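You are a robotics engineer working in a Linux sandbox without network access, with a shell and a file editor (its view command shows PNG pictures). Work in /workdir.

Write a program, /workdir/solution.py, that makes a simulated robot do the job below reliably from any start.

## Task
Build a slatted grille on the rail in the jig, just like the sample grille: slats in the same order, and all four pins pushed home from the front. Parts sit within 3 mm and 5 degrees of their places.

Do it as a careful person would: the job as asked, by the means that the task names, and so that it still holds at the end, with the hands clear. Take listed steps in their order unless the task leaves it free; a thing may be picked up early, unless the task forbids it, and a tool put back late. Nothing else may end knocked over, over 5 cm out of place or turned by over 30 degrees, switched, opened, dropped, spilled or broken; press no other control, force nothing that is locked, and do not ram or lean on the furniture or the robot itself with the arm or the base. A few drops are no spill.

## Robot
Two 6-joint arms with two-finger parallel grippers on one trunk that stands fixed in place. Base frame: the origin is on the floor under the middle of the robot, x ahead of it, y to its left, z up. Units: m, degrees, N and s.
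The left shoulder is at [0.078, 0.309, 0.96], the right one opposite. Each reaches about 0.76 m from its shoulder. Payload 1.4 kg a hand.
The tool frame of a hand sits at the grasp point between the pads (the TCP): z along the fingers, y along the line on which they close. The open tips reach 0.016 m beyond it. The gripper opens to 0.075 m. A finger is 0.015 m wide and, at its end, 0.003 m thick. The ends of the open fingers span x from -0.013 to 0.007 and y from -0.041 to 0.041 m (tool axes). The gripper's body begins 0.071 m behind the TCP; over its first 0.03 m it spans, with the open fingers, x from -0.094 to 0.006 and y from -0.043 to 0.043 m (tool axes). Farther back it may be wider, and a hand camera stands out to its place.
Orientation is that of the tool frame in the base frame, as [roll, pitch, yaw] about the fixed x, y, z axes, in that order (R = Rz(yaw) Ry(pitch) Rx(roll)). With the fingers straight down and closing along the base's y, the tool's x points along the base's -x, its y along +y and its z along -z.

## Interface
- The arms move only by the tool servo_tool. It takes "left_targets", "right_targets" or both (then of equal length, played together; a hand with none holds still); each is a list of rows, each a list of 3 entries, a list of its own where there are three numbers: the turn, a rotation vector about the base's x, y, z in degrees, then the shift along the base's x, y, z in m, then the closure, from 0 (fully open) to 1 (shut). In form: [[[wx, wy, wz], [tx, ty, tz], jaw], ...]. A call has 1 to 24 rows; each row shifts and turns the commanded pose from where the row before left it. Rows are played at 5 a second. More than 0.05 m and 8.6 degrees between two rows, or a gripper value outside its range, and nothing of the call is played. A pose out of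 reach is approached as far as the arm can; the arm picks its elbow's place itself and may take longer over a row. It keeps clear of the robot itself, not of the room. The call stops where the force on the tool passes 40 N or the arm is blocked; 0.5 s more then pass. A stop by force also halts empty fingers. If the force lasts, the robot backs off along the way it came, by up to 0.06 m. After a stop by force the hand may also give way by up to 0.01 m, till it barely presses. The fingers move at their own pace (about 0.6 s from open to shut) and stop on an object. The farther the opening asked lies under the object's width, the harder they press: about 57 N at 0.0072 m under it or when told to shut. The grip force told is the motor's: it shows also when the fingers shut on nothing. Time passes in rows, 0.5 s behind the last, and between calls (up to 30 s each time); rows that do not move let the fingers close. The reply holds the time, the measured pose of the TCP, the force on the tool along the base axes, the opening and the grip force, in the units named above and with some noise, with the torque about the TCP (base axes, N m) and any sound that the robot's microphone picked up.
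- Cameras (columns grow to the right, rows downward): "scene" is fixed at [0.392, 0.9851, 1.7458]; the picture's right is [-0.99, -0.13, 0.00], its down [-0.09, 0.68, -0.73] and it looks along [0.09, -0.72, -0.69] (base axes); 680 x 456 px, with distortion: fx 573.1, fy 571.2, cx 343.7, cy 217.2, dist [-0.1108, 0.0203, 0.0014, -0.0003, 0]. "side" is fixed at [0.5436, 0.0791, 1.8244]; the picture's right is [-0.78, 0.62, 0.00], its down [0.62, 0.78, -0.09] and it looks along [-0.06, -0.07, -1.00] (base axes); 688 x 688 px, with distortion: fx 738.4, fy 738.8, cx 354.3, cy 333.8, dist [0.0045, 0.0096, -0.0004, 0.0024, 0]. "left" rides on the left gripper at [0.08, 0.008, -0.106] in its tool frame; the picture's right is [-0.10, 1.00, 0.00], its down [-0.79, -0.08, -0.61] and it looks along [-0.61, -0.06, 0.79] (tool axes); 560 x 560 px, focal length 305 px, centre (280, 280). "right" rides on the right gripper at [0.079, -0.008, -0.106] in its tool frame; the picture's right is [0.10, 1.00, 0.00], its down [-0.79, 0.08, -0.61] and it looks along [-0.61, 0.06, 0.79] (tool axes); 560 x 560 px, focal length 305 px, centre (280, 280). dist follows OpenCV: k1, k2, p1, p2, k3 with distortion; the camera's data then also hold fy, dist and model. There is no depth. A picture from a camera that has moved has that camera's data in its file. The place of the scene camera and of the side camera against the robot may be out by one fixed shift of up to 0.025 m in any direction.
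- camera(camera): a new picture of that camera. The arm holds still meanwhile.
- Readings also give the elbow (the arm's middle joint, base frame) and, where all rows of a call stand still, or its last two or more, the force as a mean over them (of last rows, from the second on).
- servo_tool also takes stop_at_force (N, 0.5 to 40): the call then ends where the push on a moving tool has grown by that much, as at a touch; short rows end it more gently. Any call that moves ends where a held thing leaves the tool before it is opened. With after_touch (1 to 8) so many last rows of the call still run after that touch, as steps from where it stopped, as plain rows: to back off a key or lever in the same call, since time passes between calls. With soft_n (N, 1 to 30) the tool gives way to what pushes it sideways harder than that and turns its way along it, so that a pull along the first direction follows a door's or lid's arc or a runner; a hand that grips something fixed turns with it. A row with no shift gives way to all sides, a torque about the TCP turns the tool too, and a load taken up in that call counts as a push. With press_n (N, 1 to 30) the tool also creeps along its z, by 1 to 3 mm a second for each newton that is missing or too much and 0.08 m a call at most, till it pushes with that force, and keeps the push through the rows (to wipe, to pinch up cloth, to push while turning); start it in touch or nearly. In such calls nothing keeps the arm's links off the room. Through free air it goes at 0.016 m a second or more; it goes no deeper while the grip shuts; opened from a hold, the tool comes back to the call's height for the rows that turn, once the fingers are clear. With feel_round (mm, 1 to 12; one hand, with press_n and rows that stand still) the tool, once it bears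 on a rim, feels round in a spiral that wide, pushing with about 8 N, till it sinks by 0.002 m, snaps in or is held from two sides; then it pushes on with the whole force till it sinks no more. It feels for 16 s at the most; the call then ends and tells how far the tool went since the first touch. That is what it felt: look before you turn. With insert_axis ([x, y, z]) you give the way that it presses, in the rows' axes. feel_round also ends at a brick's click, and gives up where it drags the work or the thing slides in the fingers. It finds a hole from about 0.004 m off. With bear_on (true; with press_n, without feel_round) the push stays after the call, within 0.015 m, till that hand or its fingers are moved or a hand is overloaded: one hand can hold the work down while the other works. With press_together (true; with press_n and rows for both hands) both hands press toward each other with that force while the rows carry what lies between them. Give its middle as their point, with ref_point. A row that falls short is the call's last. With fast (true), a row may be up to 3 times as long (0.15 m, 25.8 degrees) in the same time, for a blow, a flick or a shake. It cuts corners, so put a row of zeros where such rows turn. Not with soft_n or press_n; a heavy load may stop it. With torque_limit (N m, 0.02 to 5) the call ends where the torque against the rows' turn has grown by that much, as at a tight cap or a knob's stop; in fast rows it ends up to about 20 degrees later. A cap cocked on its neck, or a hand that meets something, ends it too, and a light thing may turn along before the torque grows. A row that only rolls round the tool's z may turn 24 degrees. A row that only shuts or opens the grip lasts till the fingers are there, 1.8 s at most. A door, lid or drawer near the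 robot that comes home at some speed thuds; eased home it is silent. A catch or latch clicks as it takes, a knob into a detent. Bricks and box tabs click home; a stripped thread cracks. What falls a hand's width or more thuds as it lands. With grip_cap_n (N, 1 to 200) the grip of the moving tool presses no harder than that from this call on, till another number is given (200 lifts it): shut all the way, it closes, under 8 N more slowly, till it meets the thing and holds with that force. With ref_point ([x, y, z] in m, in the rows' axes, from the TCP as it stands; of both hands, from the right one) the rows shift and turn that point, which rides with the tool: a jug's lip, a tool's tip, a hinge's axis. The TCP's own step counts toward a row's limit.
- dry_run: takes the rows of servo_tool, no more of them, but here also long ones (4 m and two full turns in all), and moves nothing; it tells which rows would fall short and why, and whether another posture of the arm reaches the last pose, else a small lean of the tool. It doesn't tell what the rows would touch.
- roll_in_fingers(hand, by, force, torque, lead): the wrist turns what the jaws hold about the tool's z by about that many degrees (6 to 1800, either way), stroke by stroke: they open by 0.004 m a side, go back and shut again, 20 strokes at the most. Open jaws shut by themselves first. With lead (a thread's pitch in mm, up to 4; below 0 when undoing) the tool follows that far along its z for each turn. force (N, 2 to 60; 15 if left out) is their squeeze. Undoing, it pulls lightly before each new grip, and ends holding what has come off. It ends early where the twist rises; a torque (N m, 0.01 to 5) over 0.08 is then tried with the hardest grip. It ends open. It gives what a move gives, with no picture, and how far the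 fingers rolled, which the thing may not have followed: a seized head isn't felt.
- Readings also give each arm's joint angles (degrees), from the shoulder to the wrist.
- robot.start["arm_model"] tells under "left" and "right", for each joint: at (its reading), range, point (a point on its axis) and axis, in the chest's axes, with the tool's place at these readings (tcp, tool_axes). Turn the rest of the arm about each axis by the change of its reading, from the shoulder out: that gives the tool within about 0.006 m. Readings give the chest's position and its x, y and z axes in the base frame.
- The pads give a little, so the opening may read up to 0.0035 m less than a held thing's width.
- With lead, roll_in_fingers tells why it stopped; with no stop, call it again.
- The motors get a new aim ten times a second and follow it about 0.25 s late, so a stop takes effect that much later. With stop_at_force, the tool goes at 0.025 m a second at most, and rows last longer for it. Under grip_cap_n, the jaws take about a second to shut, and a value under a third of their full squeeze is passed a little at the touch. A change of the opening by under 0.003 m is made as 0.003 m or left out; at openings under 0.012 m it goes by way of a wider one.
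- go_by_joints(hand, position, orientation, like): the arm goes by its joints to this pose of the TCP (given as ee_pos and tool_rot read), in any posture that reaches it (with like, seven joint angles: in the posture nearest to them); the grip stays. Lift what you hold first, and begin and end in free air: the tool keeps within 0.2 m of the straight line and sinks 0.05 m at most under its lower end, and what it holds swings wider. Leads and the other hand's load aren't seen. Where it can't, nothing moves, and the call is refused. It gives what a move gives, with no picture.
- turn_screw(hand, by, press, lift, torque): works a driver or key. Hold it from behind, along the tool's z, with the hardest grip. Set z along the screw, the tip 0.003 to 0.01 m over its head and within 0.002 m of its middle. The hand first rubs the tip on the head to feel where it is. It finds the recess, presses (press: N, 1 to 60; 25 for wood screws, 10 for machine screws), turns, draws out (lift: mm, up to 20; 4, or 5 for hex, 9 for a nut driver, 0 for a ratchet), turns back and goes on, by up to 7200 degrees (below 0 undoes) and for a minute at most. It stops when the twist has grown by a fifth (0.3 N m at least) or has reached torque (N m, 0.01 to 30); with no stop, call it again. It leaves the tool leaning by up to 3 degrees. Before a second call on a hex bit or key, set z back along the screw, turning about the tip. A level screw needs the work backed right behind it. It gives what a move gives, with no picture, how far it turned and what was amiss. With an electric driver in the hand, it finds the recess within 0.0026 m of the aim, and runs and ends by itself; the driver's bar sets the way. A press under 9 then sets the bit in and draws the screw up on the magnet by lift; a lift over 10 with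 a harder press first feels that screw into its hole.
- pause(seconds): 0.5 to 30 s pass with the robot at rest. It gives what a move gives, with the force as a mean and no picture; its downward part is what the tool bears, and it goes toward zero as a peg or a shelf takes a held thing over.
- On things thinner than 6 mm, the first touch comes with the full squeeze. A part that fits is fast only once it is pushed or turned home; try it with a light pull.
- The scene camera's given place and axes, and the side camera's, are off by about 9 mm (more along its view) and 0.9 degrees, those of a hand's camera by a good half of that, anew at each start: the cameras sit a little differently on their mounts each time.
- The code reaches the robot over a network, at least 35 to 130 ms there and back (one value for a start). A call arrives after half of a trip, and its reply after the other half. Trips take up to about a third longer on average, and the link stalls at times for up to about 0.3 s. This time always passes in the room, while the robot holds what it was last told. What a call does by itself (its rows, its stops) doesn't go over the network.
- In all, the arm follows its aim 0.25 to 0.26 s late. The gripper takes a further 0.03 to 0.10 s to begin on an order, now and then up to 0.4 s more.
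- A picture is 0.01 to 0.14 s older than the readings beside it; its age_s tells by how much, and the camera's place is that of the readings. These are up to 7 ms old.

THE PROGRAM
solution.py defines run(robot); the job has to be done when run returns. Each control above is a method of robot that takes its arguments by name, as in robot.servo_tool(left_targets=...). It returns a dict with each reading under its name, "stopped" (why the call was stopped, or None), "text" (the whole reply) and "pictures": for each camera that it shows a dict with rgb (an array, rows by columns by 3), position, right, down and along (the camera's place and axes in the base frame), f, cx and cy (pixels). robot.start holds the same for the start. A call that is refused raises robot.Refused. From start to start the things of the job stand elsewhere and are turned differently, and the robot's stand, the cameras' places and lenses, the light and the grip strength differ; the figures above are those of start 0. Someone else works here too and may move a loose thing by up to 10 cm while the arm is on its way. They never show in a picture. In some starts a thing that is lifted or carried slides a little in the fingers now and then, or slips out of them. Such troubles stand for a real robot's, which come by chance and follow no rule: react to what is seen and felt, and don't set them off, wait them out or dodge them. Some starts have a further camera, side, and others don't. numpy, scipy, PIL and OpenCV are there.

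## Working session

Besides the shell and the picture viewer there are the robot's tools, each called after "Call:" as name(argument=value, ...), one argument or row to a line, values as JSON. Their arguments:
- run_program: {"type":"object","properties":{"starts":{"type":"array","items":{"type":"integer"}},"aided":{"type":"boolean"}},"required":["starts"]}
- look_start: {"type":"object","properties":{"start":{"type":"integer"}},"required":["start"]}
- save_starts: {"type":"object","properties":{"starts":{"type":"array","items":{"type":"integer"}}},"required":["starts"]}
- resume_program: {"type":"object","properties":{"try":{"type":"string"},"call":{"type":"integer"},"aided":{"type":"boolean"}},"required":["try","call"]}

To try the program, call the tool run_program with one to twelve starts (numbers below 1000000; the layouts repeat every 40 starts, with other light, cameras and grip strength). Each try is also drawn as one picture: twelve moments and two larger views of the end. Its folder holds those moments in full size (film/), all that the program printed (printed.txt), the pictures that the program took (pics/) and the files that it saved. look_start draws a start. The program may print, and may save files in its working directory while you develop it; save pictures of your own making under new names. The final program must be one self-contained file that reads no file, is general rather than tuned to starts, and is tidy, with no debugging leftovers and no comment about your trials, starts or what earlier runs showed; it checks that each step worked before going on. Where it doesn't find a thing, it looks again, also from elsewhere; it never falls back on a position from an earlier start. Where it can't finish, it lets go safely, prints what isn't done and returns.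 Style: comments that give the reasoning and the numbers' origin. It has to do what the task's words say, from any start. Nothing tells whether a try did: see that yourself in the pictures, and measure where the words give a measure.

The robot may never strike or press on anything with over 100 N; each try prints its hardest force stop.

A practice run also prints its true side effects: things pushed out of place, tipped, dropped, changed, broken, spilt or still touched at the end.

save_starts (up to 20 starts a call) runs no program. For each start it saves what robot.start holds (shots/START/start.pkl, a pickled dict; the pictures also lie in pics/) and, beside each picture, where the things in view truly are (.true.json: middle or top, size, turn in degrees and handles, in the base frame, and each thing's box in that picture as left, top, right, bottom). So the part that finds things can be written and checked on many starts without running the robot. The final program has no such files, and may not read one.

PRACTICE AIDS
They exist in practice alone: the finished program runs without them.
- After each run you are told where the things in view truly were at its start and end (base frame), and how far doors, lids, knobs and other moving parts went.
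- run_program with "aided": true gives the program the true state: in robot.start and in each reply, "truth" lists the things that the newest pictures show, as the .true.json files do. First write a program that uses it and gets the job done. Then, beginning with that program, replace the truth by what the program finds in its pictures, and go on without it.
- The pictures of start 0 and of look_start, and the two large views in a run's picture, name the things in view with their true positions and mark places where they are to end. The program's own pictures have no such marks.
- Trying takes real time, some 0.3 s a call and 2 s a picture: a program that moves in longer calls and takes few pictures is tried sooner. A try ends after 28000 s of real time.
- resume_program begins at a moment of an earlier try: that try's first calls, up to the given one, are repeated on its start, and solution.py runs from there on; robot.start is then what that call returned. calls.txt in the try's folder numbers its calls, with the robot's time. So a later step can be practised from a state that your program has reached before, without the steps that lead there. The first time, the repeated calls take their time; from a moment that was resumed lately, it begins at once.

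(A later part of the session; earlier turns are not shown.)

```bash
cd /workdir; cp -r src src_043; ./sm 043; ./lg 043_start318 170 | tail -42; head -c 600 runs/043_start318/calls.txt
```

```text
043_start283 <59 stile LOST take_up>pick>hover_over>lose> st:1 st:2 wh:1,1 be:1,1 wa:1,1 be:1,1 wh:1,2 be:4,1 wh:1,1 be:1,1 wa:1,1 be:1,1 wh:1,1 to:1,1 pi:1,P pi:1,P pi:3,P pi:3,P,P pi: pi: pi: pi: | [980] real 2444 cpu 312 MB 462 began 12:15
043_start288 <15 pictures of bench contradict each other persist>find_fixtures> st:1 st:1 wh:1,1 be:1,1 wa:1,1 be:1,1 wh:1,1 be:1,1 wh:1,1 be:1,1 wa:1,1 be:1,1 wh:1,1 to:1,1 pi:1,P pi:1,P pi:2,P pi:2,P pi: pi: pi: pi: | [931] real 2106 cpu 255 MB 272 began 12:15
043_start291 st:1 st:1 wh:1,1 be:1,1 wa:1,2 be:1,1 wh:1,1 <427 beech slat didn't go in advance>add>set_slat>seek> <433 no free way for left arm undisturbed>proud>view>travel> <455 beech slat LOST take_up>pick>hover_over>lose> be:10,1,1 wh:1,1 be:1,1 wa:1,1 be:1,1 wh:1,1 to:1,1 pi:2,P pi:1,P pi:2,P pi:2,P pi: pi: pi: pi: | [982] real 2493 cpu 347 MB 257 began 12:16
043_start294 st:1 st:1 wh:1,1 be:1,3 wa:1,1 be:1,1 wh:1,1 be:1,1 wh:1,1 be:1,1 wa:1,6 be:1,1 wh:1,1 to:D,D,4,1 pi:1,P pi:1,P pi:2,P pi:2,P,P pi: pi: pi: pi: | [1027] real 2485 cpu 289 MB 286 began 12:16
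043_start299 st:1 <92 stile LOST take_up>pick>hover_over>lose> st:1 wh:1,1 be:1,1 wa:1,1 be:1,1 wh:1,1 be:1,1 wh:1,1 be:1,1 wa:1,1 be:1,1 wh:1,1 to:1,1 pi:2,P pi:1,P pi:2,P <887 out of left arm's reach thread>lead>glide>slide> <918 pin LOST leave>see_home>proud>lose> pi:2,2,P pi: pi: pi: pi: | [1084] real 2606 cpu 378 MB 739 began 12:16
043_start300 <6 pictures of bench contradict each other persist>find_fixtures> st:1 st:4 wh:1,1 be:1,1 wa:1,1 be:1,1 wh:1,1 be:1,2 wh:1,1 be:1,1 wa:1,1 be:1,1 wh:1,1 to:1,1 pi:1,P pi:1,P pi:2,P pi:2,P pi: pi: pi: pi: | [983] real 2321 cpu 281 MB 272 began 12:16
043_start302 st:1 st:1 wh:1,1 be:1,1 wa:1,2 be:1,1 wh:2,1 be:1,1 wh:1,1 be:1,1 wa:1,1 be:1,1 wh:1,1 <663 right hand met something fetch>take_up>draw_near>settle> to:D,D,1,1 pi:1,P pi:1,P <862 no place to look from add>set_pin>bring>view> pi:2,P pi:2,P pi: pi: pi: pi: | [985] real 2446 cpu 335 MB 347 began 12:15
043_start303 st:1 st:1 wh:1,1 be:1,1 wa:1,1 be:1,1 wh:1,1 be:1,1 wh:1,1 be:1,1 wa:1,1 be:1,1 wh:1,1 to:1,1 pi:1,P pi:1,P pi:2,P pi:2,P,P pi: pi: pi: pi:P | [867] real 2212 cpu 297 MB 250 began 12:16
043_start306 st:2 st:1 wh:1,1 be:1,1 wa:1,1 be:1,2 wh:1,1 be:1,1 wh:1,2 be:1,1 wa:1,1 be:1,1 wh:1,1 to:1,1 pi:1,P pi:1,P pi:2,P pi:4,P pi: pi: pi:P pi: | [969] real 2359 cpu 296 MB 256 began 12:16
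043_start307 <46 stile LOST take_up>pick>hover_over>lose> st:1 st:1 wh:2,1 be:1,1 wa:1,1 be:1,1 wh:2,1 be:1,1 wh:1,1 be:1,1 wa:1,1 be:1,1 wh:1,2 to:2,1 pi:1,P pi:2,P pi:2,P pi:2,P pi: pi: pi: pi: | [908] real 2264 cpu 290 MB 274 began 12:15
043_start308 st:1 st:3 wh:1,1 <156 beech slat LOST take_up>pick>hover_over>lose> be:1,1 wa:1,1 be:1,1 wh:1,1 be:1,1 wh:1,1 be:1,1 wa:1,1 be:1,1 wh:1,1 to:D,2,1 pi:5,P pi:1,P pi:5,P pi:2,P,P pi: pi:P pi:P pi: | [1042] real 2734 cpu 341 MB 382 began 12:16
043_start318 <56 stile LOST bring>travel>play>lose> st:1 st:2 wh:1,1 be:2,1 wa:1,3 be:1,1 wh:1,1 be:1,1 wh:1,1 be:1,1 wa:1,1 be:1,2 wh:1,1 <694 no way to pick up top rail bring>fetch>take_up>draw_near> <754 top rail stays out of reach set_rail>bring>fetch>take_up> <807 top rail stays out of reach set_rail>bring>fetch>take_up> <853 no way to pick up top rail bring>fetch>take_up>draw_near> <912 top rail stays out of reach set_rail>bring>fetch>take_up> <967 top rail stays out of reach set_rail>bring>fetch>take_up> <967 no way to pick up top rail bring>fetch>take_up>draw_near> <1035 top rail stays out of reach set_rail>bring>fetch>take_up> | [1040] real 2413 cpu 334 MB 342 began 12:16
[664] HELD left -1 0.4
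[675]   AIM [-1.8  4.2  6.3] [-0.3  4.2  6. ]
[676]   PECK 0 [0. 0. 0.] [0. 0. 0.] [ -0.6   1.2 -16.9]
[679]   SEEN [ -0.9  -0.  -10.1] [  1.    0.6 -10.1]
[682]   PECK 0 [0. 0. 0.] [0. 0. 0.] [ 0.6  0.5 -7.8]
[685]   SEEN [-0.3 -0.7 -6.9] [ 0.5 -0.8 -6.8]
[685]    pivot [ 1.1 -0.3 -1. ]
[688]   SINK 1 [[0.2, -0.1, -0.4], [0.6, -0.1, -0.1]]
[694]   PROUD white slat 0.77 [[-1.5, 0.3, -1.3], [-1.7, 0.3, -1.4]]
[694] SET white slat
[694] TROUBLE no way to pick up the top rail bring>fetch>take_up>draw_near
[694] DRAG right 2.5 [ 0.82  0.39 -0.41] [ 0.771 -0.177  0.781] [ 0.678 -0.197  0.783] [ 0.692 -0.139  0.756] [0.04 1.  ]
[712] DRAG right 2.5 [ 0.81  0.44 -0.39] [ 0.76  -0.167  0.78 ] [ 0.656 -0.204  0.784] [ 0.671 -0.16   0.756] [-0.07 -1.  ]
[725] DRAG right 2.5 [ 0.88  0.28 -0.39] [ 0.764 -0.168  0.78 ] [ 0.674 -0.226  0.78 ] [ 0.687 -0.177  0.756] [-0.01  1.  ]
[740] DRAG right 2.5 [ 0.67  0.53 -0.51] [ 0.738 -0.146  0.781] [ 0.745 -0.186  0.781] [ 0.748 -0.173  0.756] [ 0.63 -0.78]
[754] TROUBLE the top rail stays out of reach set_rail>bring>fetch>take_up
[754] DRAG right 2.5 [ 0.85  0.32 -0.41] [ 0.764 -0.173  0.779] [ 0.668 -0.236  0.78 ] [ 0.682 -0.183  0.756] [0.02 1.  ]
[769] DRAG right 2.5 [ 0.83  0.15 -0.54] [ 0.748 -0.15   0.782] [ 0.76  -0.232  0.783] [ 0.758 -0.212  0.756] [ 0.5  -0.86]
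[780] DRAG right 2.5 [ 0.84  0.27 -0.47] [ 0.766 -0.177  0.781] [ 0.694 -0.242  0.785] [ 0.698 -0.188  0.756] [ 0.08 -1.  ]
[794] DRAG right 2.5 [ 0.72  0.51 -0.47] [ 0.746 -0.153  0.782] [ 0.691 -0.189  0.786] [ 0.693 -0.167  0.756] [ 0.32 -0.95]
[807] TROUBLE the top rail stays out of reach set_rail>bring>fetch>take_up
[807] DRAG right 2.5 [ 0.61  0.69 -0.38] [ 0.753 -0.165  0.779] [ 0.677 -0.181  0.78 ] [ 0.682 -0.142  0.756] [ 0.15 -0.99]
[824] DRAG right 2.5 [ 0.62  0.67 -0.41] [ 0.738 -0.147  0.781] [ 0.733 -0.212  0.782] [ 0.739 -0.197  0.756] [ 0.56 -0.83]
[840] DRAG right 2.5 [ 0.72  0.47 -0.5 ] [ 0.75  -0.158  0.782] [ 0.693 -0.229  0.785] [ 0.697 -0.199  0.756] [ 0.22 -0.98]
[853] TROUBLE no way to pick up the top rail bring>fetch>take_up>draw_near
[853] DRAG right 2.5 [ 0.68  0.63 -0.38] [ 0.743 -0.153  0.78 ] [ 0.713 -0.191  0.783] [ 0.715 -0.171  0.756] [ 0.48 -0.88]
[870] DRAG right 2.5 [ 0.7   0.51 -0.49] [ 0.743 -0.15   0.782] [ 0.753 -0.196  0.782] [ 0.754 -0.178  0.756] [ 0.6 -0.8]
[885] DRAG right 2.5 [ 0.68  0.61 -0.41] [ 0.738 -0.146  0.781] [ 0.708 -0.209  0.782] [ 0.715 -0.196  0.756] [-0.52  0.85]
[899] DRAG right 2.5 [ 0.7   0.48 -0.53] [ 0.748 -0.155  0.783] [ 0.731 -0.191  0.784] [ 0.73  -0.168  0.756] [ 0.49 -0.87]
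[912] TROUBLE the top rail stays out of reach set_rail>bring>fetch>take_up
[912] DRAG right 2.5 [ 0.73  0.55 -0.4 ] [ 0.755 -0.165  0.78 ] [ 0.646 -0.189  0.781] [ 0.661 -0.148  0.756] [-0.07 -1.  ]
[927] DRAG right 2.5 [ 0.88  0.3  -0.36] [ 0.744 -0.148  0.78 ] [ 0.706 -0.224  0.783] [ 0.711 -0.207  0.756] [-0.37  0.93]
[942] DRAG right 2.5 [ 0.76  0.41 -0.5 ] [ 0.762 -0.171  0.78 ] [ 0.71  -0.173  0.784] [ 0.706 -0.128  0.756] [-0.28  0.96]
[955] DRAG right 2.5 [ 0.73  0.56 -0.39] [ 0.765 -0.175  0.78 ] [ 0.662 -0.195  0.781] [ 0.679 -0.14   0.756] [0.09 1.  ]
[967] TROUBLE the top rail stays out of reach set_rail>bring>fetch>take_up
[967] TROUBLE no way to pick up the top rail bring>fetch>take_up>draw_near
[967] DRAG right 2.5 [ 0.64  0.68 -0.37] [ 0.739 -0.148  0.78 ] [ 0.705 -0.192  0.784] [ 0.71  -0.176  0.756] [ 0.49 -0.87]
[988] DRAG right 2.5 [ 0.64  0.59 -0.49] [ 0.743 -0.15   0.781] [ 0.723 -0.199  0.782] [ 0.726 -0.18   0.756] [ 0.5  -0.86]
[1003] DRAG right 2.5 [ 0.72  0.54 -0.44] [ 0.744 -0.153  0.779] [ 0.727 -0.209  0.781] [ 0.728 -0.187  0.756] [ 0.49 -0.87]
[1017] DRAG right 2.5 [ 0.7   0.58 -0.41] [ 0.762 -0.17   0.781] [ 0.737 -0.215  0.784] [ 0.731 -0.168  0.756] [ 0.37 -0.93]
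[1035] TROUBLE the top rail stays out of reach set_rail>bring>fetch>take_up
[1040] real 2413 cpu 334 MB 342 began 12:16
1 0.1 s camera
2 1.4 s camera
3 8.6 s servo_tool
4 8.7 s camera
5 13.9 s servo_tool
6 14.1 s camera
7 20.9 s servo_tool
8 24.0 s servo_tool
9 24.2 s camera
10 26.7 s servo_tool
11 26.9 s camera
12 30.3 s servo_tool
13 30.5 s camera
14 33.9 s servo_tool
15 34.0 s camera
16 36.6 s servo_tool
17 36.8 s camera
18 40.0 s servo_tool
19 40.2 s camera
20 45.5 s servo_tool
21 45.6 s camera
22 51.8 s servo_tool
23 52.7 s servo_tool
24 52.9 s camera
25 56.2 s servo_tool
26 56.4 s camera
27 62.1 s servo_tool
28 62.2 s camera
29 65.5 s servo_tool
30 65.6 s camera
31 67.9 s servo_tool
32 68.0 s camera
33 74
```

```bash
cd /workdir; cat src/80_grasp.py
```

```text
# ----------------------------------------------------------------------------
# Grasps
# ----------------------------------------------------------------------------

class Grasp:
    """A hold on a part, in the part's frame. The hand comes along the way, tilted about the line
    on which it closes, until its leading corner is at the depth past the part's origin."""

    def __init__(self, kind, way, closing, depth, along, tilt):
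        turn = np.transpose([np.cross(closing, way), closing, way]) @ rot(Y * tilt * DEG)
        pad = turn @ PAD
        sideways = Y * along * MM - pad + way * (pad @ way)
        self.tool = pose(sideways + way * (depth - (TIP @ turn.T @ way).max()), turn)
        self.way, self.span = way, norm(girth(kind, self.tool))
        self.cost = (tilt / 40) ** 2 + abs(along) / 80


def girth(kind, tool):
    """The way from one pad to the other through a part, for a pose of the tool on it."""
    if kind is PIN:
        return unit(tool[:3, 1] * (1, 1, 0)) * (12.4 if tool[2, 3] > 0 else 5.6) * MM
    return 2 * kind.half * max((X, -X, Z, -Z), key=lambda face: tool[:3, 1] @ face)


def bar_grasps(kind, ways, closings, alongs, tilts):
    """The tips go 4 mm past a slat's far face, and 18 mm onto anything deeper."""
    return [Grasp(kind, way, closing, min(abs(kind.half @ way) + 4 * MM, 18 * MM - abs(kind.half @ way)), *rest)
            for way, closing, *rest in itertools.product(ways, closings, alongs, tilts)]


@functools.cache
def fitting_grasps(kind):
    """Grasps from the grille's front, where the hand has room all the way down between the stiles."""
    if kind is PIN:
        return [Grasp(kind, -Z, Y, -1.5 * MM, 0, tilt) for tilt in range(-75, 76, 5)]
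    alongs = range(-30, 31, 10) if kind is STILE else (-12, 0, 12)
    return bar_grasps(kind, [X], [Z, -Z], alongs, (-45, -30, -18, -9, 0, 9, 18, 30, 45))


@functools.cache
def passing_grasps(kind):
    """Grasps that leave a bar's middle or a pin's head free for the other hand."""
    if kind is PIN:
        return [Grasp(kind, Z, Y, -6 * MM, 0, tilt) for tilt in (0, 20, -20, 40, -40)]
    alongs, tilts = (-80, -62, -45, 45, 62, 80), range(-50, 51, 10)
    alongs = [along for along in alongs if abs(along) * MM < kind.half[1] - 0.015]
    return bar_grasps(kind, [X], [Z, -Z], alongs, tilts) + bar_grasps(kind, [Z, -Z], [X], alongs, tilts)


@functools.cache
def meeting_places():
    """Poses of a part before the jig; about one in a hundred suits a given pair of grasps."""
    random, count = np.random.default_rng(0), 80000
    return poses(random.uniform((-0.26, -0.16, 0.05), (-0.06, 0.16, 0.3), (count, 3)),
                 Rotation.random(count, random).as_rotvec())


class Hands(Survey):
    """Picks parts up and passes them from hand to hand."""

    HOVER = 30 * MM   # from where a hand goes straight in, and to where it comes straight out
    SPARE = 16 * MM   # how much wider than a part the fingers open
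    PASSING = 2.5     # what a hand-over costs, against grasps and postures

    def strain(self, arm, q):
        """A cost for postures that reach across the robot or come near the joints' ends;
        infinite beyond the room kept there."""
        room = arm.room(q)
        cost = (2 * self.ROOM / np.maximum(room, self.ROOM)) ** 2 + (q[..., 0] / (60 * DEG)) ** 4
        return np.where(room > self.ROOM, cost, np.inf)

    @staticmethod
    def cramp(arm, space, postures):
        """A cost for an arm that comes near things behind its fingers; infinite under 7 mm."""
        gap = 30 * MM
        for q in postures:
            gap = space.clearance(arm.shapes(q, 0)[2:-1], gap)
            if gap < 7 * MM:
                return np.inf
        return 30 * MM / gap - 1

    def fittings(self, part, courses, arms, grasps=None):
        """Ways to hold a part so that an arm can lead it through the stations of a course: (cost, arm,
        grasp, the stations turned to suit, the course's side). Courses go by the side of the end that
        goes in first, or 0; the other hand's camera sees that end best on its own side."""
        grasps = grasps or fitting_grasps(part.kind)
        found = []
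        for arm, (side, stations) in itertools.product(arms, courses.items()):
            stations = np.array(stations)[None] @ part.kind.same[:, None]
            space = self.space(arm, alone=True, without=[part])
            for grasp in grasps:
                postures = arm.solve(self.jig.place() @ stations @ grasp.tool)
                costs = grasp.cost + self.strain(arm, postures).max(1) + 2 * (side == arm.side)
                if part.kind is PIN:  # to fix its tip, the two cameras must see it from different sides
                    lenses = stations[:, 0, :3, :3] @ unit((grasp.tool @ arm.mount)[:3, 3])
                    costs += 3 * ramp(-arm.side * lenses[:, 1], 0, 1)
                for i in cheapest(costs):
                    cost = costs[i] + self.cramp(arm, space, postures[i])
                    if cost < np.inf and all(arm.clearance(space, q, 2 * MM, grasp.span + 4 * MM) > MM
                                             for q in postures[i]):
                        found.append((cost, arm, grasp, stations[i], side))
                        break
        return sorted(found, key=lambda entry: entry[0])

    def picks(self, part, arm, grasps, skews=((0, 0, 0),), most=1):
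        """Ways to pick a part up: (cost, arm, grasp, the tool's poses on the part and before it, the
        opening). A skewed hand (degrees about the part's axes) turns the part to its pads as it shuts."""
        T, space = part.place(), self.space(arm, alone=True, without=[part])
        below = part.parent if part.parent in self.racks + [self.block] else None
        floor = at(below.place(), below.shape.corners)[:, 2].max() if below else at(T, part.shape.corners)[:, 2].min()
        # What lies is taken from above, and a bar that leans on something from any side.
        leans = part.kind is not PIN and abs(T[2, 1]) > 0.4
        options = [(grasp, same, skew) for grasp in grasps for same in part.kind.same
                   if (T @ same)[2, :3] @ (grasp.tool[:3, 2] if part.kind is PIN else grasp.way) < leans - 0.6
                   for skew in skews]
        if not options:
            return []
        holds = np.array([same @ grasp.tool for grasp, same, _ in options])
        turns = np.array([skew for _, _, skew in options]) * DEG
        pivots = holds[:, :3, 3] * Y
        tools = T @ poses(pivots, turns) @ poses(-pivots, np.zeros(3)) @ holds
        spans = np.array([grasp.span for grasp, _, _ in options])
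        openings = np.minimum(spans + self.SPARE + 0.04 * np.linalg.norm(turns, axis=1), FULL_OPENING)
        lowest = carried(tools, TIP)[..., 2].min(1) - np.abs(tools[:, 2, 1]) * (openings / 2 + 2 * MM)
        tools[:, 2, 3] += np.maximum(0, floor + (MM if below else 3 * MM if part.parent else 0) - lowest)
        ways = np.array([(T @ same)[:3, :3] @ grasp.way if leans else -Z for grasp, same, _ in options])
        tools = np.stack([tools, poses(-ways * self.HOVER, np.zeros(3)) @ tools], 1)
        postures = arm.solve(tools)
        costs = [grasp.cost for grasp, _, _ in options] + self.strain(arm, postures).max(1) \
            + 14 * np.linalg.norm(turns, axis=1)
        found = []
        for i in cheapest(costs)[:600]:
            cost = costs[i] + self.cramp(arm, space, postures[i]) if len(found) < most else np.inf
            if cost < np.inf and arm.clearance(space, postures[i, 1], 0.008, openings[i]) >= 0.008 \
                    and space.clearance(arm.shapes(postures[i, 0], openings[i])[:2], MM, bench=0) > -0.5 * MM:
                found.append((cost, arm, options[i][0], inv(T) @ tools[i], openings[i]))
        return found

    def meeting(self, part, giver, held, grasp, then):
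        """Where the giver, holding the part with its tool at held, can offer it to the other
        hand's grasp: low over the clear bench before the jig, and near the posture that the taker
        goes to then. Gives a cost and the part's pose, or None."""
        taker, opening = self.other(giver), grasp.span + self.SPARE
        hands = Space(hand_shapes(held, norm(girth(part.kind, held)) + self.SPARE))
        close = (5 if part.kind is PIN else 12) * MM
        if hands.clearance(hand_shapes(grasp.tool, opening), close, bench=-1) < close \
                or norm((held - grasp.tool)[:3, 3]) < 0.025:
            return None
        x, y, z = meeting_places()[:, :3, 3].T
        costs = 50 * np.maximum(0, -0.14 - x) + 12 * np.abs(y) + 15 * z
        places, postures = self.jig.place() @ meeting_places(), []
        for arm, tool, away, near in ((giver, held, held[:3, 2], giver.q), (taker, grasp.tool, grasp.way, then)):
            likely = arm.room(arm.angles(places @ tool)) > self.ROOM
            places, costs, postures = places[likely], costs[likely], [q[likely] for q in postures]
            postures.append(arm.solve(places[:, None] @ np.array([tool, shifted(tool, -away * self.HOVER)])))
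            costs += self.strain(arm, postures[-1]).max(1) + stride(postures[-1][:, 0], near)
        space = self.space(giver, alone=True, without=[part])
        for i in cheapest(costs)[:150]:
            if space.clearance([(part.shape, places[i])], 0.02) >= 0.02 and all(
                    arm.clearance(space, q, 0.02, opening) >= 0.02
                    for arm, own in zip((giver, taker), postures) for q in own[i]):
                mine, yours = ([arm.shapes(q, opening) for q in own[i]] for arm, own in zip((giver, taker), postures))
                if all(Space(a).clearance(b, gap) >= gap for a, b, gap in (
                        (mine[0], yours[1], 0.012), (mine[1], yours[0], 0.012), (mine[0][2:], yours[0][2:], 0.012),
                        (mine[0], yours[0][4:], 0.03), (mine[0][4:], yours[0], 0.03))):
                    return costs[i], places[i]
        return None

    def handings(self, part, giver, held, takes):
        """Ways to pass a part on into one of the takes, each a (cost, grasp, posture to go on to)."""
        for (cost, grasp, then), same in itertools.product(takes, part.kind.same):
            found = self.meeting(part, giver, inv(same) @ held, grasp, then)
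            if found:
                yield cost + found[0], same, grasp, found[1]

    # --- acting

    def clasp(self, arm, part):
        """Shuts the hand on a part, which turns flat to the pads. Tells whether it is there."""
        self.grip(arm, 0)
        T = inv(arm.place()) @ part.place()
        through = girth(part.kind, inv(T))
        if abs(arm.width + MM - norm(through)) > 3.2 * MM:
            return False
        nearest = at(T, at(inv(T), TIP.mean(0)) * (Z if part.kind is PIN else Y))
        turn = rotvec(Rotation.align_vectors([Y], [T[:3, :3] @ unit(through)])[0].as_matrix())
        T = shifted(turned(T, turn, nearest), -Y * nearest)
        turns = (3, 8, 1) if part.kind is PIN else (1.5, 1.5, 1)  # a round head pivots easily
        arm.held = part.put(arm.place() @ T, doubt((1.5, 0.3, 1.5), turns, inv(T) @ pose(PAD)), arm)
        return True

    def confirm(self, shots, part, slack, gain=0.15):
        """How well the shots show the part: where it was believed to be, or else within the slack if
        it fits better there by the gain. A fit alone may stick with one edge on the part's next one."""
        def agreement(unseen):
            seen = np.array([shot.seen[part] for shot in shots])
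            return seen @ [shot.agreement[part] for shot in shots] / (seen.sum() + unseen)

        if agreement(0.5) < 0.75 or any(shot.seen[part] > 3 and shot.agreement[part] < 0.92 - gain for shot in shots):
            was, scan = part.place(), Scan([self.freeze(shot, without=[part]) for shot in shots])
            twists = self.random.multivariate_normal(np.zeros(6), slack, 3000) * np.repeat([0.5, 1, 1], 1000)[:, None]
            tries = was @ poses(twists[:, :3], twists[:, 3:])
            starts = [was, *tries[np.argsort(-scan.outlined(part.shape, tries, 3 * MM))[:5]]]
            fits = [polish(shots, part.kind, T, slack / 4) for T in starts]
            # Far off, a fit may do well only because much of the part would be hidden there.
            best, T = max(((score - 3 * norm((T - was)[:3, 3]), T) for T, score, _ in fits), key=lambda fit: fit[0])
            if best > max(0.55, agreement(1.5) + gain) or agreement(0.5) < 0.75: log("  confirm", part.kind.name, round(agreement(1.5), 2), round(best, 2), mmdeg(twist_between(was, T)))  #DBG
            if best > max(0.55, agreement(1.5) + gain):
                part.put(T, slack / 25, part.parent)
                for shot in shots:
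                    self.learn(shot)
        return agreement(0.5)

    def check_hold(self, arm, *shots):
        """Measures afresh how the part sits in the fingers, where it may have slid or turned.
        The shots are the other hand's; the hand's own camera sees little of a turn between the pads."""
        part = arm.held
        pads = inv(part.state) @ pose(PAD)
        creep, turn = (0.4, 3) if part.kind is PIN else (1, 1)
        part.loosen(doubt((creep, 0.2, creep), (0.5, turn, 0.5), pads))
        slack, gain = doubt((6, 0.5, 6), (1, 8, 1), pads), 0.1 if part.kind is PIN or not shots else 0.035
        if self.confirm([self.look(arm), *map(self.learn, shots)], part, slack, gain) < 0.45:
            eye = self.view(at(part.place(), part.kind.rough.corners), 0.2, (-0.3, -arm.side, 0.7), 50, of=[part])
            if self.confirm([self.look(eye), self.look(arm)], part, 6 * slack) < 0.35:
                raise Trouble(f"the {part.kind.name} can't be made out in the fingers")

    def hover_over(self, part, arm, tool, before, opening):
        """Brings the hand before its pose on the part, and looks whether that still lies there."""
        arm.opening = opening
        self.make_way(arm, [arm.solve(part.place() @ tool)])
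        self.travel(arm, arm.solve(part.place() @ before))
        slack = doubt((2, 2, 0.2), (0.5, 0.5, 1), level(part.place()))
        part.loosen(slack)
        if self.confirm([self.look(arm)], part, 4 * slack) < 0.5:
            self.lose(part)

    def pick(self, part, arm, tools, opening):
        self.hover_over(part, arm, *tools, opening)
        tool, before = part.place() @ tools
        self.settle(arm, tool, 0.55)
        if not self.clasp(arm, part):
            self.grip(arm, opening)
            self.glide(arm, before, 5 * MM)
            self.lose(part)
        part.hemmed = 0
        self.glide(arm, shifted(arm.aim(), Z * self.HOVER), 5 * MM)
        self.check_hold(arm)

    def hand_over(self, part, grasp, place):
        giver = part.parent
        taker, opening = self.other(giver), grasp.span + self.SPARE
        before = shifted(grasp.tool, -grasp.way * self.HOVER)
        self.park(taker)
        self.travel(giver, giver.solve(place @ inv(part.state)))
        taker.opening = opening
        self.travel(taker, taker.solve(part.place() @ before))
        self.settle(taker, part.place() @ before)
        self.check_hold(giver, self.shoot(taker))
        self.settle(taker, part.place() @ grasp.tool, 0.55)
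        if not self.clasp(taker, part):
            self.grip(taker, opening)
            self.glide(taker, part.place() @ before)
            raise Trouble(f"the {taker.name} hand missed the {part.kind.name}")
        self.let_go(giver, self.SPARE)
        self.check_hold(taker, self.shoot(giver))

    def let_go(self, arm, spare, way=None):
        """Opens the fingers by the spare width and draws the hand back."""
        arm.held = None
        self.grip(arm, arm.width + spare)
        self.glide(arm, shifted(arm.aim(), -(arm.aim()[:3, 2] if way is None else way) * self.HOVER), 6 * MM)

    def fingertips(self, spot, way, count):
        """Many poses of a shut hand that points roughly along the way, with the leading corner of
        its tip at the spot. Gives them and their slants from the way."""
        tools = poses(spot, Rotation.random(count, self.random).as_rotvec())
        tools = tools[tools[:, :3, 2] @ way > 0.35]
        corner = np.clip(4 * tools[:, :3, 0] @ way, -1, 1)
        tools = tools @ poses(np.outer(corner, TIP[1] - TIP[0]) / 2 - TIP.mean(0), np.zeros(3))
        return tools, np.arccos(tools[:, :3, 2] @ way)

    @staticmethod
    def remoteness(arm, part, places):
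        """How far off a bar's better end is for a grasp. Across the arm's way it needs a hand that
        points straight down, which reaches 0.11 m less far than one at 45 degrees. 0.4 m is near enough."""
        ends = (carried(places, np.outer((1, -1), Y) * (part.kind.half[1] - 0.02)) - arm.root[:3, 3]) * (1, 1, 0)
        across = np.abs(np.cross(unit(ends), places[:, None, :3, 1])[..., 2])
        return np.maximum((np.linalg.norm(ends, axis=2) + 0.11 * across).min(1), 0.4)

    def drags(self, part, arm):
        """Ways to drag a bar over the bench with shut fingers, which go beside an end, over its far edge,
        or else press on its top: (cost, arm, the tool's first and last pose, the bar's last pose, press)."""
        T, corners = part.place(), at(part.place(), part.shape.corners)
        tools, slant = self.fingertips(np.zeros(3), -Z, 300000)
        along, heading, length, raised, behind = self.random.uniform(
            (-1, -np.pi, 0.04, 0, 0.005), (1, np.pi, 0.12, 1, 0.03), (len(tools), 5)).T
        way, across = np.c_[np.cos(heading), np.sin(heading), 0 * heading], unit(np.cross(T[:3, 1], Z))
        atop, ahead, half = behind < 0.01, np.outer(np.sign(way @ across), across), np.ptp(corners @ across) / 2
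        along = np.where(atop, 0.06 * along, np.sign(along) * (part.kind.half[1] - 0.02) - 0.025 * along)
        grab = at(T, np.outer(along, Y))
        tools[:, :3, 3] += (grab - ahead * (~atop * (half + behind))[:, None]) * (1, 1, 0) + Z * (corners[:, 2].min() + 5 * MM)
        likely = (atop | (np.abs(way @ across) > 0.75)) & (arm.room(arm.angles(tools)) > 0)
        tools, slant, along, length, raised, way, ahead, grab, atop = (
            a[likely] for a in (tools, slant, along, length, raised, way, ahead, grab, atop))
        fingers = carried(tools, np.vstack([shape.solids[0].probes for shape in FINGERS.values()])) - grab[:, None]
        over = np.einsum("hnj,hj->hn", fingers, ahead) > -half
        lift = np.max(over * (np.abs(T[2, :3:2]) @ part.kind.half[::2] - fingers[..., 2]), 1)
        tools[:, 2, 3] += lift
        # The hand gets steeper as it goes, and the bar turns about its centre of percussion.
        tips, pull = carried(tools, TIP).mean(1), way * length[:, None]
        lasts = poses(tips + pull, 0.5 * raised[:, None] * np.cross(tools[:, :3, 2], -Z)) \
            @ poses(-tips, np.zeros(3)) @ tools
        lever = np.outer(along + part.kind.half[1] ** 2 / 3 / along, T[:3, 1])
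        places = poses(grab + pull, np.cross(unit(lever), unit(lever + pull)) * Z) @ poses(-grab, np.zeros(3)) @ T
        path = np.stack([tools, lasts, shifted(tools, Z * self.HOVER), shifted(lasts, Z * self.HOVER)], 1)
        postures = arm.solve(path)
        costs = self.remoteness(arm, part, places) / 0.015 + np.where(atop, 6, (lift / 0.01) ** 2) + slant \
            + self.strain(arm, postures).max(1) / 2
        space = self.space(arm, alone=True, without=[part])
        for i in cheapest(costs)[:12000]:
            if space.clearance([(part.shape, place) for place in between(T, places[i], (1, 0.6))], 0.015, 0) >= 0.015 \
                    and all(space.clearance(arm.shapes(q, 0)[:2], 0.006, 0) >= 0.006
                            and space.clearance(arm.shapes(q, 0)[2:-1], 0.01) >= 0.01
                            for q in (*postures[i], postures[i, :2].mean(0))):
                yield costs[i], arm, tools[i], lasts[i], places[i], 2.5 * atop[i]

    def draw_near(self, part):
        """Swings a bar that can't be grasped as it lies. Dragged by an end, it slides round before
        it can tip over."""
        options = [] if part.parent or part.kind is PIN else [
            drag for arm in self.arms for drag in itertools.islice(self.drags(part, arm), 1)]
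        if not options:
            part.hemmed += 1
            raise Trouble(f"no way to pick up the {part.kind.name}")
        cost, arm, first, last, place, press = min(options, key=lambda option: option[0])
        log("DRAG", arm.name, press, first[:3, 2].round(2), first[:3, 3].round(3), last[:3, 3].round(3), place[:3, 3].round(3), place[:2, 1].round(2))  #DBG
        before, first, last, place = inv(part.place()) @ np.array([shifted(first, Z * self.HOVER), first, last, place])
        self.hover_over(part, arm, first, before, 0)
        first, last, place = part.place() @ np.array([first, last, place])
        self.settle(arm, shifted(first, 3 * MM * Z))
        self.glide(arm, shifted(first, -3 * MM * Z), 2 * MM)
        rows = np.arange(-3, apart(first, last) / (4 * MM))
        self.slide(arm, shifted(between(first, last, ramp(rows, 0, rows[-1])), -3 * MM * Z), 0,
                   np.outer(ramp(rows, -4, 0), arm.leaning(first[:3, 3], -press * Z)))
        self.glide(arm, shifted(between(last, first, [0.06])[0], Z * self.HOVER))
        part.put(place, doubt(0, 0)).known = False
        self.find_again(part)
        if not part.known:
            self.lose(part)

    def put_down(self, part):
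        """Lays a held part on the clear bench before the jig."""
        arm, count = part.parent, 400
        spots = poses(self.random.uniform((-0.19, -0.1, 3 * MM), (-0.07, 0.1, 3 * MM), (count, 3)),
                      np.outer(self.random.uniform(-np.pi, np.pi, count), Z))
        rests = [pose(17 * MM * Z)] if part.kind is PIN else [
            rest @ side for rest in part.kind.rests for side in (UPRIGHT, UPSIDE_DOWN)]
        places = np.vstack([self.jig.place() @ spots @ rest for rest in rests])
        tools = places @ inv(part.state)
        postures = arm.solve(np.stack([tools, shifted(tools, Z * self.HOVER)], 1))
        space = self.space(arm, alone=True)
        for i in cheapest(self.strain(arm, postures).max(1) + 3 * tools[:, 2, 2]):
            *shapes, _ = arm.shapes(postures[i, 0], arm.width + self.SPARE)
            if space.clearance(shapes[:2] + [(part.shape, places[i])], 0.02, bench=0) >= 0.02 \
                    and space.clearance(shapes[2:], 0.01) >= 0.01:
                self.travel(arm, postures[i, 1])
                self.glide(arm, tools[i], 4 * MM)
                part.put(places[i], doubt(0, 0)).known = False  # it may topple as the fingers open
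                return self.let_go(arm, self.SPARE, -Z)
        raise Trouble(f"no room to put down the {part.kind.name}")

    def best_pick(self, part, fittings):
        """A pick in a fitting grasp, or else in one from which the part can be passed on, or None."""
        limit = fittings[0][0] + self.PASSING
        options = [(cost + pick[0], *pick[1:]) for cost, arm, grasp, *_ in fittings if cost < limit
                   for pick in self.picks(part, arm, [grasp])]
        for grasps in (fitting_grasps(PIN), passing_grasps(PIN)) if part.kind is PIN else ():
            options = options or [pick for arm in self.arms for pick in self.picks(part, arm, grasps)]
        if options or part.kind is PIN:
            return min(options, key=lambda pick: pick[0], default=None)
        picks = self.passing_picks(part)
        return next((pick for choice in (0, 1) for pick in picks if any(
            self.handings(part, pick[1], pick[2].tool, self.takes(part, fittings, pick[1])[choice][:12]))), None)

    def passing_picks(self, part):
        """A bar's picks by an end, the best first. A slot or a groove lets it rock, but not turn."""
        skews = [(0, y, z) for y in range(-20, 21, 10) for z in range(-30, 31, 15)] if part.parent is None \
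            else [(0, y, 0) for y in range(-14, 15, 7)]
        return sorted((pick for arm in self.arms if not arm.held
                       for pick in self.picks(part, arm, passing_grasps(part.kind), skews, 12)), key=lambda pick: pick[0])

    def take_up(self, part, fittings):
        for _ in range(4):
            best = self.best_pick(part, fittings)
            if best:
                cost, arm, _, tools, opening = best
                log("PICK", part.kind.name, arm.name, round(cost, 1), mmdeg(twist_between(np.eye(4), tools[0])), (arm.solve(part.place() @ tools[0]) / DEG).round())  #DBG
                return self.pick(part, arm, tools, opening)
            self.draw_near(part)
        raise Trouble(f"the {part.kind.name} stays out of reach")

    def fetch(self, part, courses):
        """Gets the part into a hand that can lead it along one of the courses. Gives that one's side."""
        fittings = self.fittings(part, courses, self.arms)
        if not fittings:
            raise Stuck(f"neither hand can reach the {part.kind.name}'s place")
        if part.parent not in self.arms:
            self.take_up(part, fittings)
        for _ in range(5):
            usual, same = min(itertools.product(fitting_grasps(part.kind), part.kind.same),
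                              key=lambda pair: apart(inv(part.state @ pair[1]), pair[0].tool))
            actual = copy.copy(usual)
            actual.tool = inv(part.state @ same)
            if actual.tool[:3, 1] @ usual.tool[:3, 1] > 0.9 and norm((actual.tool - usual.tool)[:3, 3]) < 0.015:
                best = min((cost for cost, arm, *_ in fittings if arm is part.parent), default=0)
                for cost, _, _, stations, side in self.fittings(part, courses, [part.parent], [actual]):
                    if cost < best + self.PASSING + 1:
                        part.rename(same @ inv(stations[0]) @ courses[side][0])
                        log("HELD", part.parent.name, side, round(cost, 1))  #DBG
                        return side
            self.pass_on(part, self.takes(part, fittings, part.parent))
        raise Trouble(f"no good hold on the {part.kind.name}")

    def takes(self, part, fittings, giver):
        """The other hand's two choices: fitting grasps, and grasps to hand the part back from."""
        return ([(cost, grasp, arm.solve(self.jig.place() @ stations[0] @ grasp.tool))
                 for cost, arm, grasp, stations, _ in fittings if arm is not giver],
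                sorted(((grasp.cost, grasp, Arm.EASY) for grasp in passing_grasps(part.kind) if grasp.cost < 1.2),
                       key=lambda take: take[0]))

    def pass_on(self, part, choices):
        giver = part.parent
        for choice in choices:
            options = list(itertools.islice(self.handings(part, giver, inv(part.state), choice), 8))
            if options:
                cost, same, grasp, place = min(options, key=lambda option: option[0])
                part.rename(same)
                log("PASS", round(cost, 1), place[:3, 3].round(2), place[:3, 1].round(1), grasp.tool[:3, 2].round(1), round(grasp.tool[1, 3] / MM), (giver.solve(place @ inv(part.state)) / DEG).round(), (self.other(giver).solve(place @ grasp.tool) / DEG).round())  #DBG
                return self.hand_over(part, grasp, place)
        raise Trouble(f"no way to pass the {part.kind.name} to the other hand")


def cheapest(costs):
    """The numbers of the finite costs, from the least up."""
    return np.argsort(costs)[:np.isfinite(costs).sum()]
```

```bash
cd /workdir; grep -h -c "DRAG" runs/0{33,34,36,43}_*/out.txt | tr '\n' ' '; echo; grep "DRAG" runs/0{33,34,36,43}_*/out.txt | grep -v 043_start318 | cut -c6-170; ./rg 043_start318 694 713 200
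```

```text
0 0 1 1 0 2 0 2 0 0 0 0 0 0 0 0 0 0 0 0 2 0 0 0 0 0 0 0 0 2 8 0 0 0 0 0 0 0 0 2 0 0 2 0 0 0 1 23 
033_start137/out.txt:[714] DRAG right [ 0.65  0.5  -0.57] [ 0.742 -0.169  0.774] [ 0.64  -0.148  0.775] [ 0.651 -0.096  0.756] [0.35 0.94]
033_start148/out.txt:[1234] DRAG right [ 0.61 -0.12 -0.78] [ 0.723 -0.237  0.766] [ 0.677 -0.209  0.768] [ 0.695 -0.152  0.756] [-0.64 -0.77]
033_start174/out.txt:[695] DRAG right [ 0.52  0.73 -0.45] [ 0.739 -0.181  0.771] [ 0.672 -0.206  0.772] [ 0.707 -0.263  0.756] [-0.71  0.7 ]
033_start174/out.txt:[709] DRAG right [ 0.73 -0.39 -0.56] [ 0.759 -0.305  0.774] [ 0.658 -0.365  0.774] [ 0.656 -0.317  0.756] [-0.18 -0.98]
033_start176/out.txt:[698] DRAG right [ 0.69  0.61 -0.39] [ 0.774 -0.219  0.776] [ 0.691 -0.277  0.781] [ 0.741 -0.311  0.756] [-0.94  0.34]
033_start176/out.txt:[711] DRAG right [ 0.78 -0.27 -0.56] [ 0.759 -0.222  0.775] [ 0.689 -0.317  0.778] [ 0.743 -0.34   0.756] [ 0.99 -0.13]
034_start228/out.txt:[728] DRAG right [ 0.62 -0.33 -0.71] [ 0.727 -0.251  0.755] [ 0.67  -0.237  0.755] [ 0.691 -0.169  0.756] [-0.61 -0.79]
034_start228/out.txt:[735] DRAG right [ 0.71 -0.31 -0.63] [ 0.724 -0.231  0.771] [ 0.682 -0.205  0.774] [ 0.694 -0.152  0.756] [-0.62 -0.79]
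036_start254/out.txt:[671] DRAG right 2.5 [ 0.75  0.42 -0.51] [ 0.718 -0.213  0.783] [ 0.651 -0.245  0.787] [ 0.696 -0.272  0.756] [-0.77  0.64]
036_start254/out.txt:[683] DRAG right 0.0 [ 0.8  -0.39 -0.45] [ 0.777 -0.307  0.769] [ 0.682 -0.343  0.771] [ 0.681 -0.294  0.756] [-0.36 -0.93]
036_start256/out.txt:[679] DRAG right 2.5 [ 0.77 -0.32 -0.56] [ 0.765 -0.242  0.781] [ 0.698 -0.337  0.781] [ 0.752 -0.35   0.756] [-0.98  0.21]
036_start256/out.txt:[693] DRAG right 2.5 [ 0.67  0.56 -0.49] [ 0.766 -0.251  0.782] [ 0.683 -0.287  0.786] [ 0.73  -0.305  0.756] [-0.9   0.45]
036_start256/out.txt:[705] DRAG right 2.5 [ 0.87  0.07 -0.48] [ 0.766 -0.251  0.78 ] [ 0.692 -0.295  0.782] [ 0.738 -0.312  0.756] [-0.9   0.44]
036_start256/out.txt:[717] DRAG right 2.5 [ 0.75 -0.44 -0.5 ] [ 0.768 -0.271  0.768] [ 0.711 -0.319  0.771] [ 0.735 -0.331  0.749] [-0.74  0.68]
036_start256/out.txt:[730] DRAG right 2.5 [ 0.79  0.24 -0.56] [ 0.756 -0.245  0.769] [ 0.685 -0.303  0.771] [ 0.737 -0.326  0.749] [-0.91  0.42]
036_start256/out.txt:[748] DRAG right 2.5 [ 0.74 -0.08 -0.67] [ 0.753 -0.247  0.769] [ 0.696 -0.318  0.769] [ 0.751 -0.336  0.749] [-0.93  0.37]
036_start256/out.txt:[761] DRAG right 0.0 [ 0.83 -0.11 -0.55] [ 0.779 -0.226  0.761] [ 0.711 -0.299  0.765] [ 0.742 -0.332  0.749] [-0.94  0.34]
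036_start256/out.txt:[797] DRAG right 0.0 [ 0.77  0.14 -0.62] [ 0.735 -0.235  0.76 ] [ 0.675 -0.302  0.762] [ 0.741 -0.343  0.749] [-0.98  0.21]
043_start294/out.txt:[688] DRAG right 0.0 [ 0.9  -0.19 -0.4 ] [ 0.769 -0.311  0.774] [ 0.666 -0.349  0.778] [ 0.673 -0.298  0.756] [-0.39 -0.92]
043_start294/out.txt:[699] DRAG right 0.0 [ 0.52  0.69 -0.51] [ 0.732 -0.189  0.771] [ 0.658 -0.226  0.775] [ 0.694 -0.277  0.756] [ 0.74 -0.68]
043_start302/out.txt:[659] DRAG right 0.0 [ 0.72  0.37 -0.58] [ 0.702 -0.026  0.755] [ 0.617 -0.054  0.759] [ 0.6   -0.008  0.756] [0.04 1.  ]
043_start302/out.txt:[663] DRAG right 0.0 [ 0.64  0.43 -0.63] [ 0.705 -0.033  0.768] [ 0.62  -0.085  0.769] [ 0.602 -0.028  0.756] [0.01 1.  ]
043_start308/out.txt:[687] DRAG right 0.0 [ 0.81 -0.3  -0.5 ] [ 0.724 -0.237  0.773] [ 0.676 -0.218  0.776] [ 0.693 -0.159  0.756] [-0.61 -0.79]
[694] pic r cam [-0.3 -0. -0.4 0.1 -0. 0. ] ji:0.76 st:0.89 st:0.72 besl:0.28 besl:0.31 besl:0.94 besl:1.00 whsl:0.08 whsl:0.55 wasl:0.08 pi:1.00 pi:0.98 pi:0.98 pi:0.98
[694] PROUD white slat 0.77 [[-1.5, 0.3, -1.3], [-1.7, 0.3, -1.4]]
[694] SET white slat
[694] CHECKPOINT part
[694] TROUBLE no way to pick up the top rail bring>fetch>take_up>draw_near
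[694] CHECKPOINT trouble
[694] DRAG right 2.5 [ 0.82 0.39 -0.41] [ 0.771 -0.177 0.781] [ 0.678 -0.197 0.783] [ 0.692 -0.139 0.756] [0.04 1. ]
[695] mv r 24 t=1442 err [-1.2 0.6 1.7] F [-7.4, -1.8, 1.6] w 0.0 42.8 
[696] mv r 13 t=1445 err [0.2 0.3 4.7] F [3.3, -1.0, 0.8] w 0.0 42.8 
[697] pic r cam [ 0.2 -1.9 -1.7 0.2 -0.1 0. ] ji:1.00 tora:1.00
[698] mv r 13 t=1449 err [-0.1 -0.6 -1. ] F [14.4, 3.0, -5.2] w 0.0 43.1 
[698] settle [-0.4 1.6 -0.8]
[699] mv r 9 t=1451 err [-0.4 -1.3 -3.3] F [-14.5, -2.1, 5.2] w 0.0 43.1 
[699] settle [-0.2 -2.2 -2.8]
[700] mv r 9 t=1454 err [-0.4 1. -3.1] F [-3.4, -0.5, -0.9] w 0.0 43.2 
[700] settle [-0.1 1.4 -1. ]
[701] mv r 4 t=1455 err [-0.3 0.9 2.2] F [-1.2, -0.3, 0.8] w 0.0 43.3 
[702] mv r 24 t=1461 err [3.7 1.8 1.3] F [10.2, 1.0, -3.7] w 0.0 43.1 
[703] mv r 4 t=1462 err [2.9 1.8 0.4] F [3.0, 0.7, -0.5] w 0.0 43.2 
[704] mv r 5 t=1464 err [ -4.1 2.5 -10.1] F [5.2, -0.3, -1.3] w 0.0 42.7 
[704] view right cost 3.7
[705] mv r 24 t=1470 err [-1.9 2.3 -8.4] F [5.9, 0.4, -1.0] w 5.9 0.0 
[706] mv r 24 t=1476 err [-0.7 -0.9 -5.8] F [2.9, -1.4, 1.0] w 5.9 0.1 
[707] mv r 16 t=1480 err [-0.6 -0.6 -4.8] F [3.8, 0.0, 0.4] w 5.9 0.0 
[708] pic r cam [ 0.4 0.4 0.4 0.1 -0.1 0.1] ji:0.85 st:0.91 besl:1.00 besl:1.00 besl:1.00 besl:1.00 whsl:1.00 whsl:1.00 whsl:1.00 wasl:1.00 wasl:1.00
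[708] view right cost 3.1
[709] mv r 24 t=1486 err [-2.7 0.8 -4.7] F [1.1, 0.1, 0.4] w 5.9 0.0 
[710] mv r 24 t=1492 err [-1.6 -0. -4.2] F [12.2, 3.5, 0.0] w 5.9 0.0 
[711] mv r 6 t=1494 err [-1.4 -1. -2.9] F [-0.5, -0.7, 0.0] w 5.9 0.1 
[712] pic r cam [ 0. -3.8 -1.9 0.3 -0.1 0.2] ji:0.90
[712] part top rail 0.88 [ 0.744 -0.133 0.756]
[712] DRAG right 2.5 [ 0.81 0.44 -0.39] [ 0.76 -0.167 0.78 ] [ 0.656 -0.204 0.784] [ 0.671 -0.16 0.756] [-0.07 -1. ]
[713] mv r 13 t=1500 err [-1. 4.1 3.1] F [-13.0, -3.1, 4.7] w 0.0 43.1 
```

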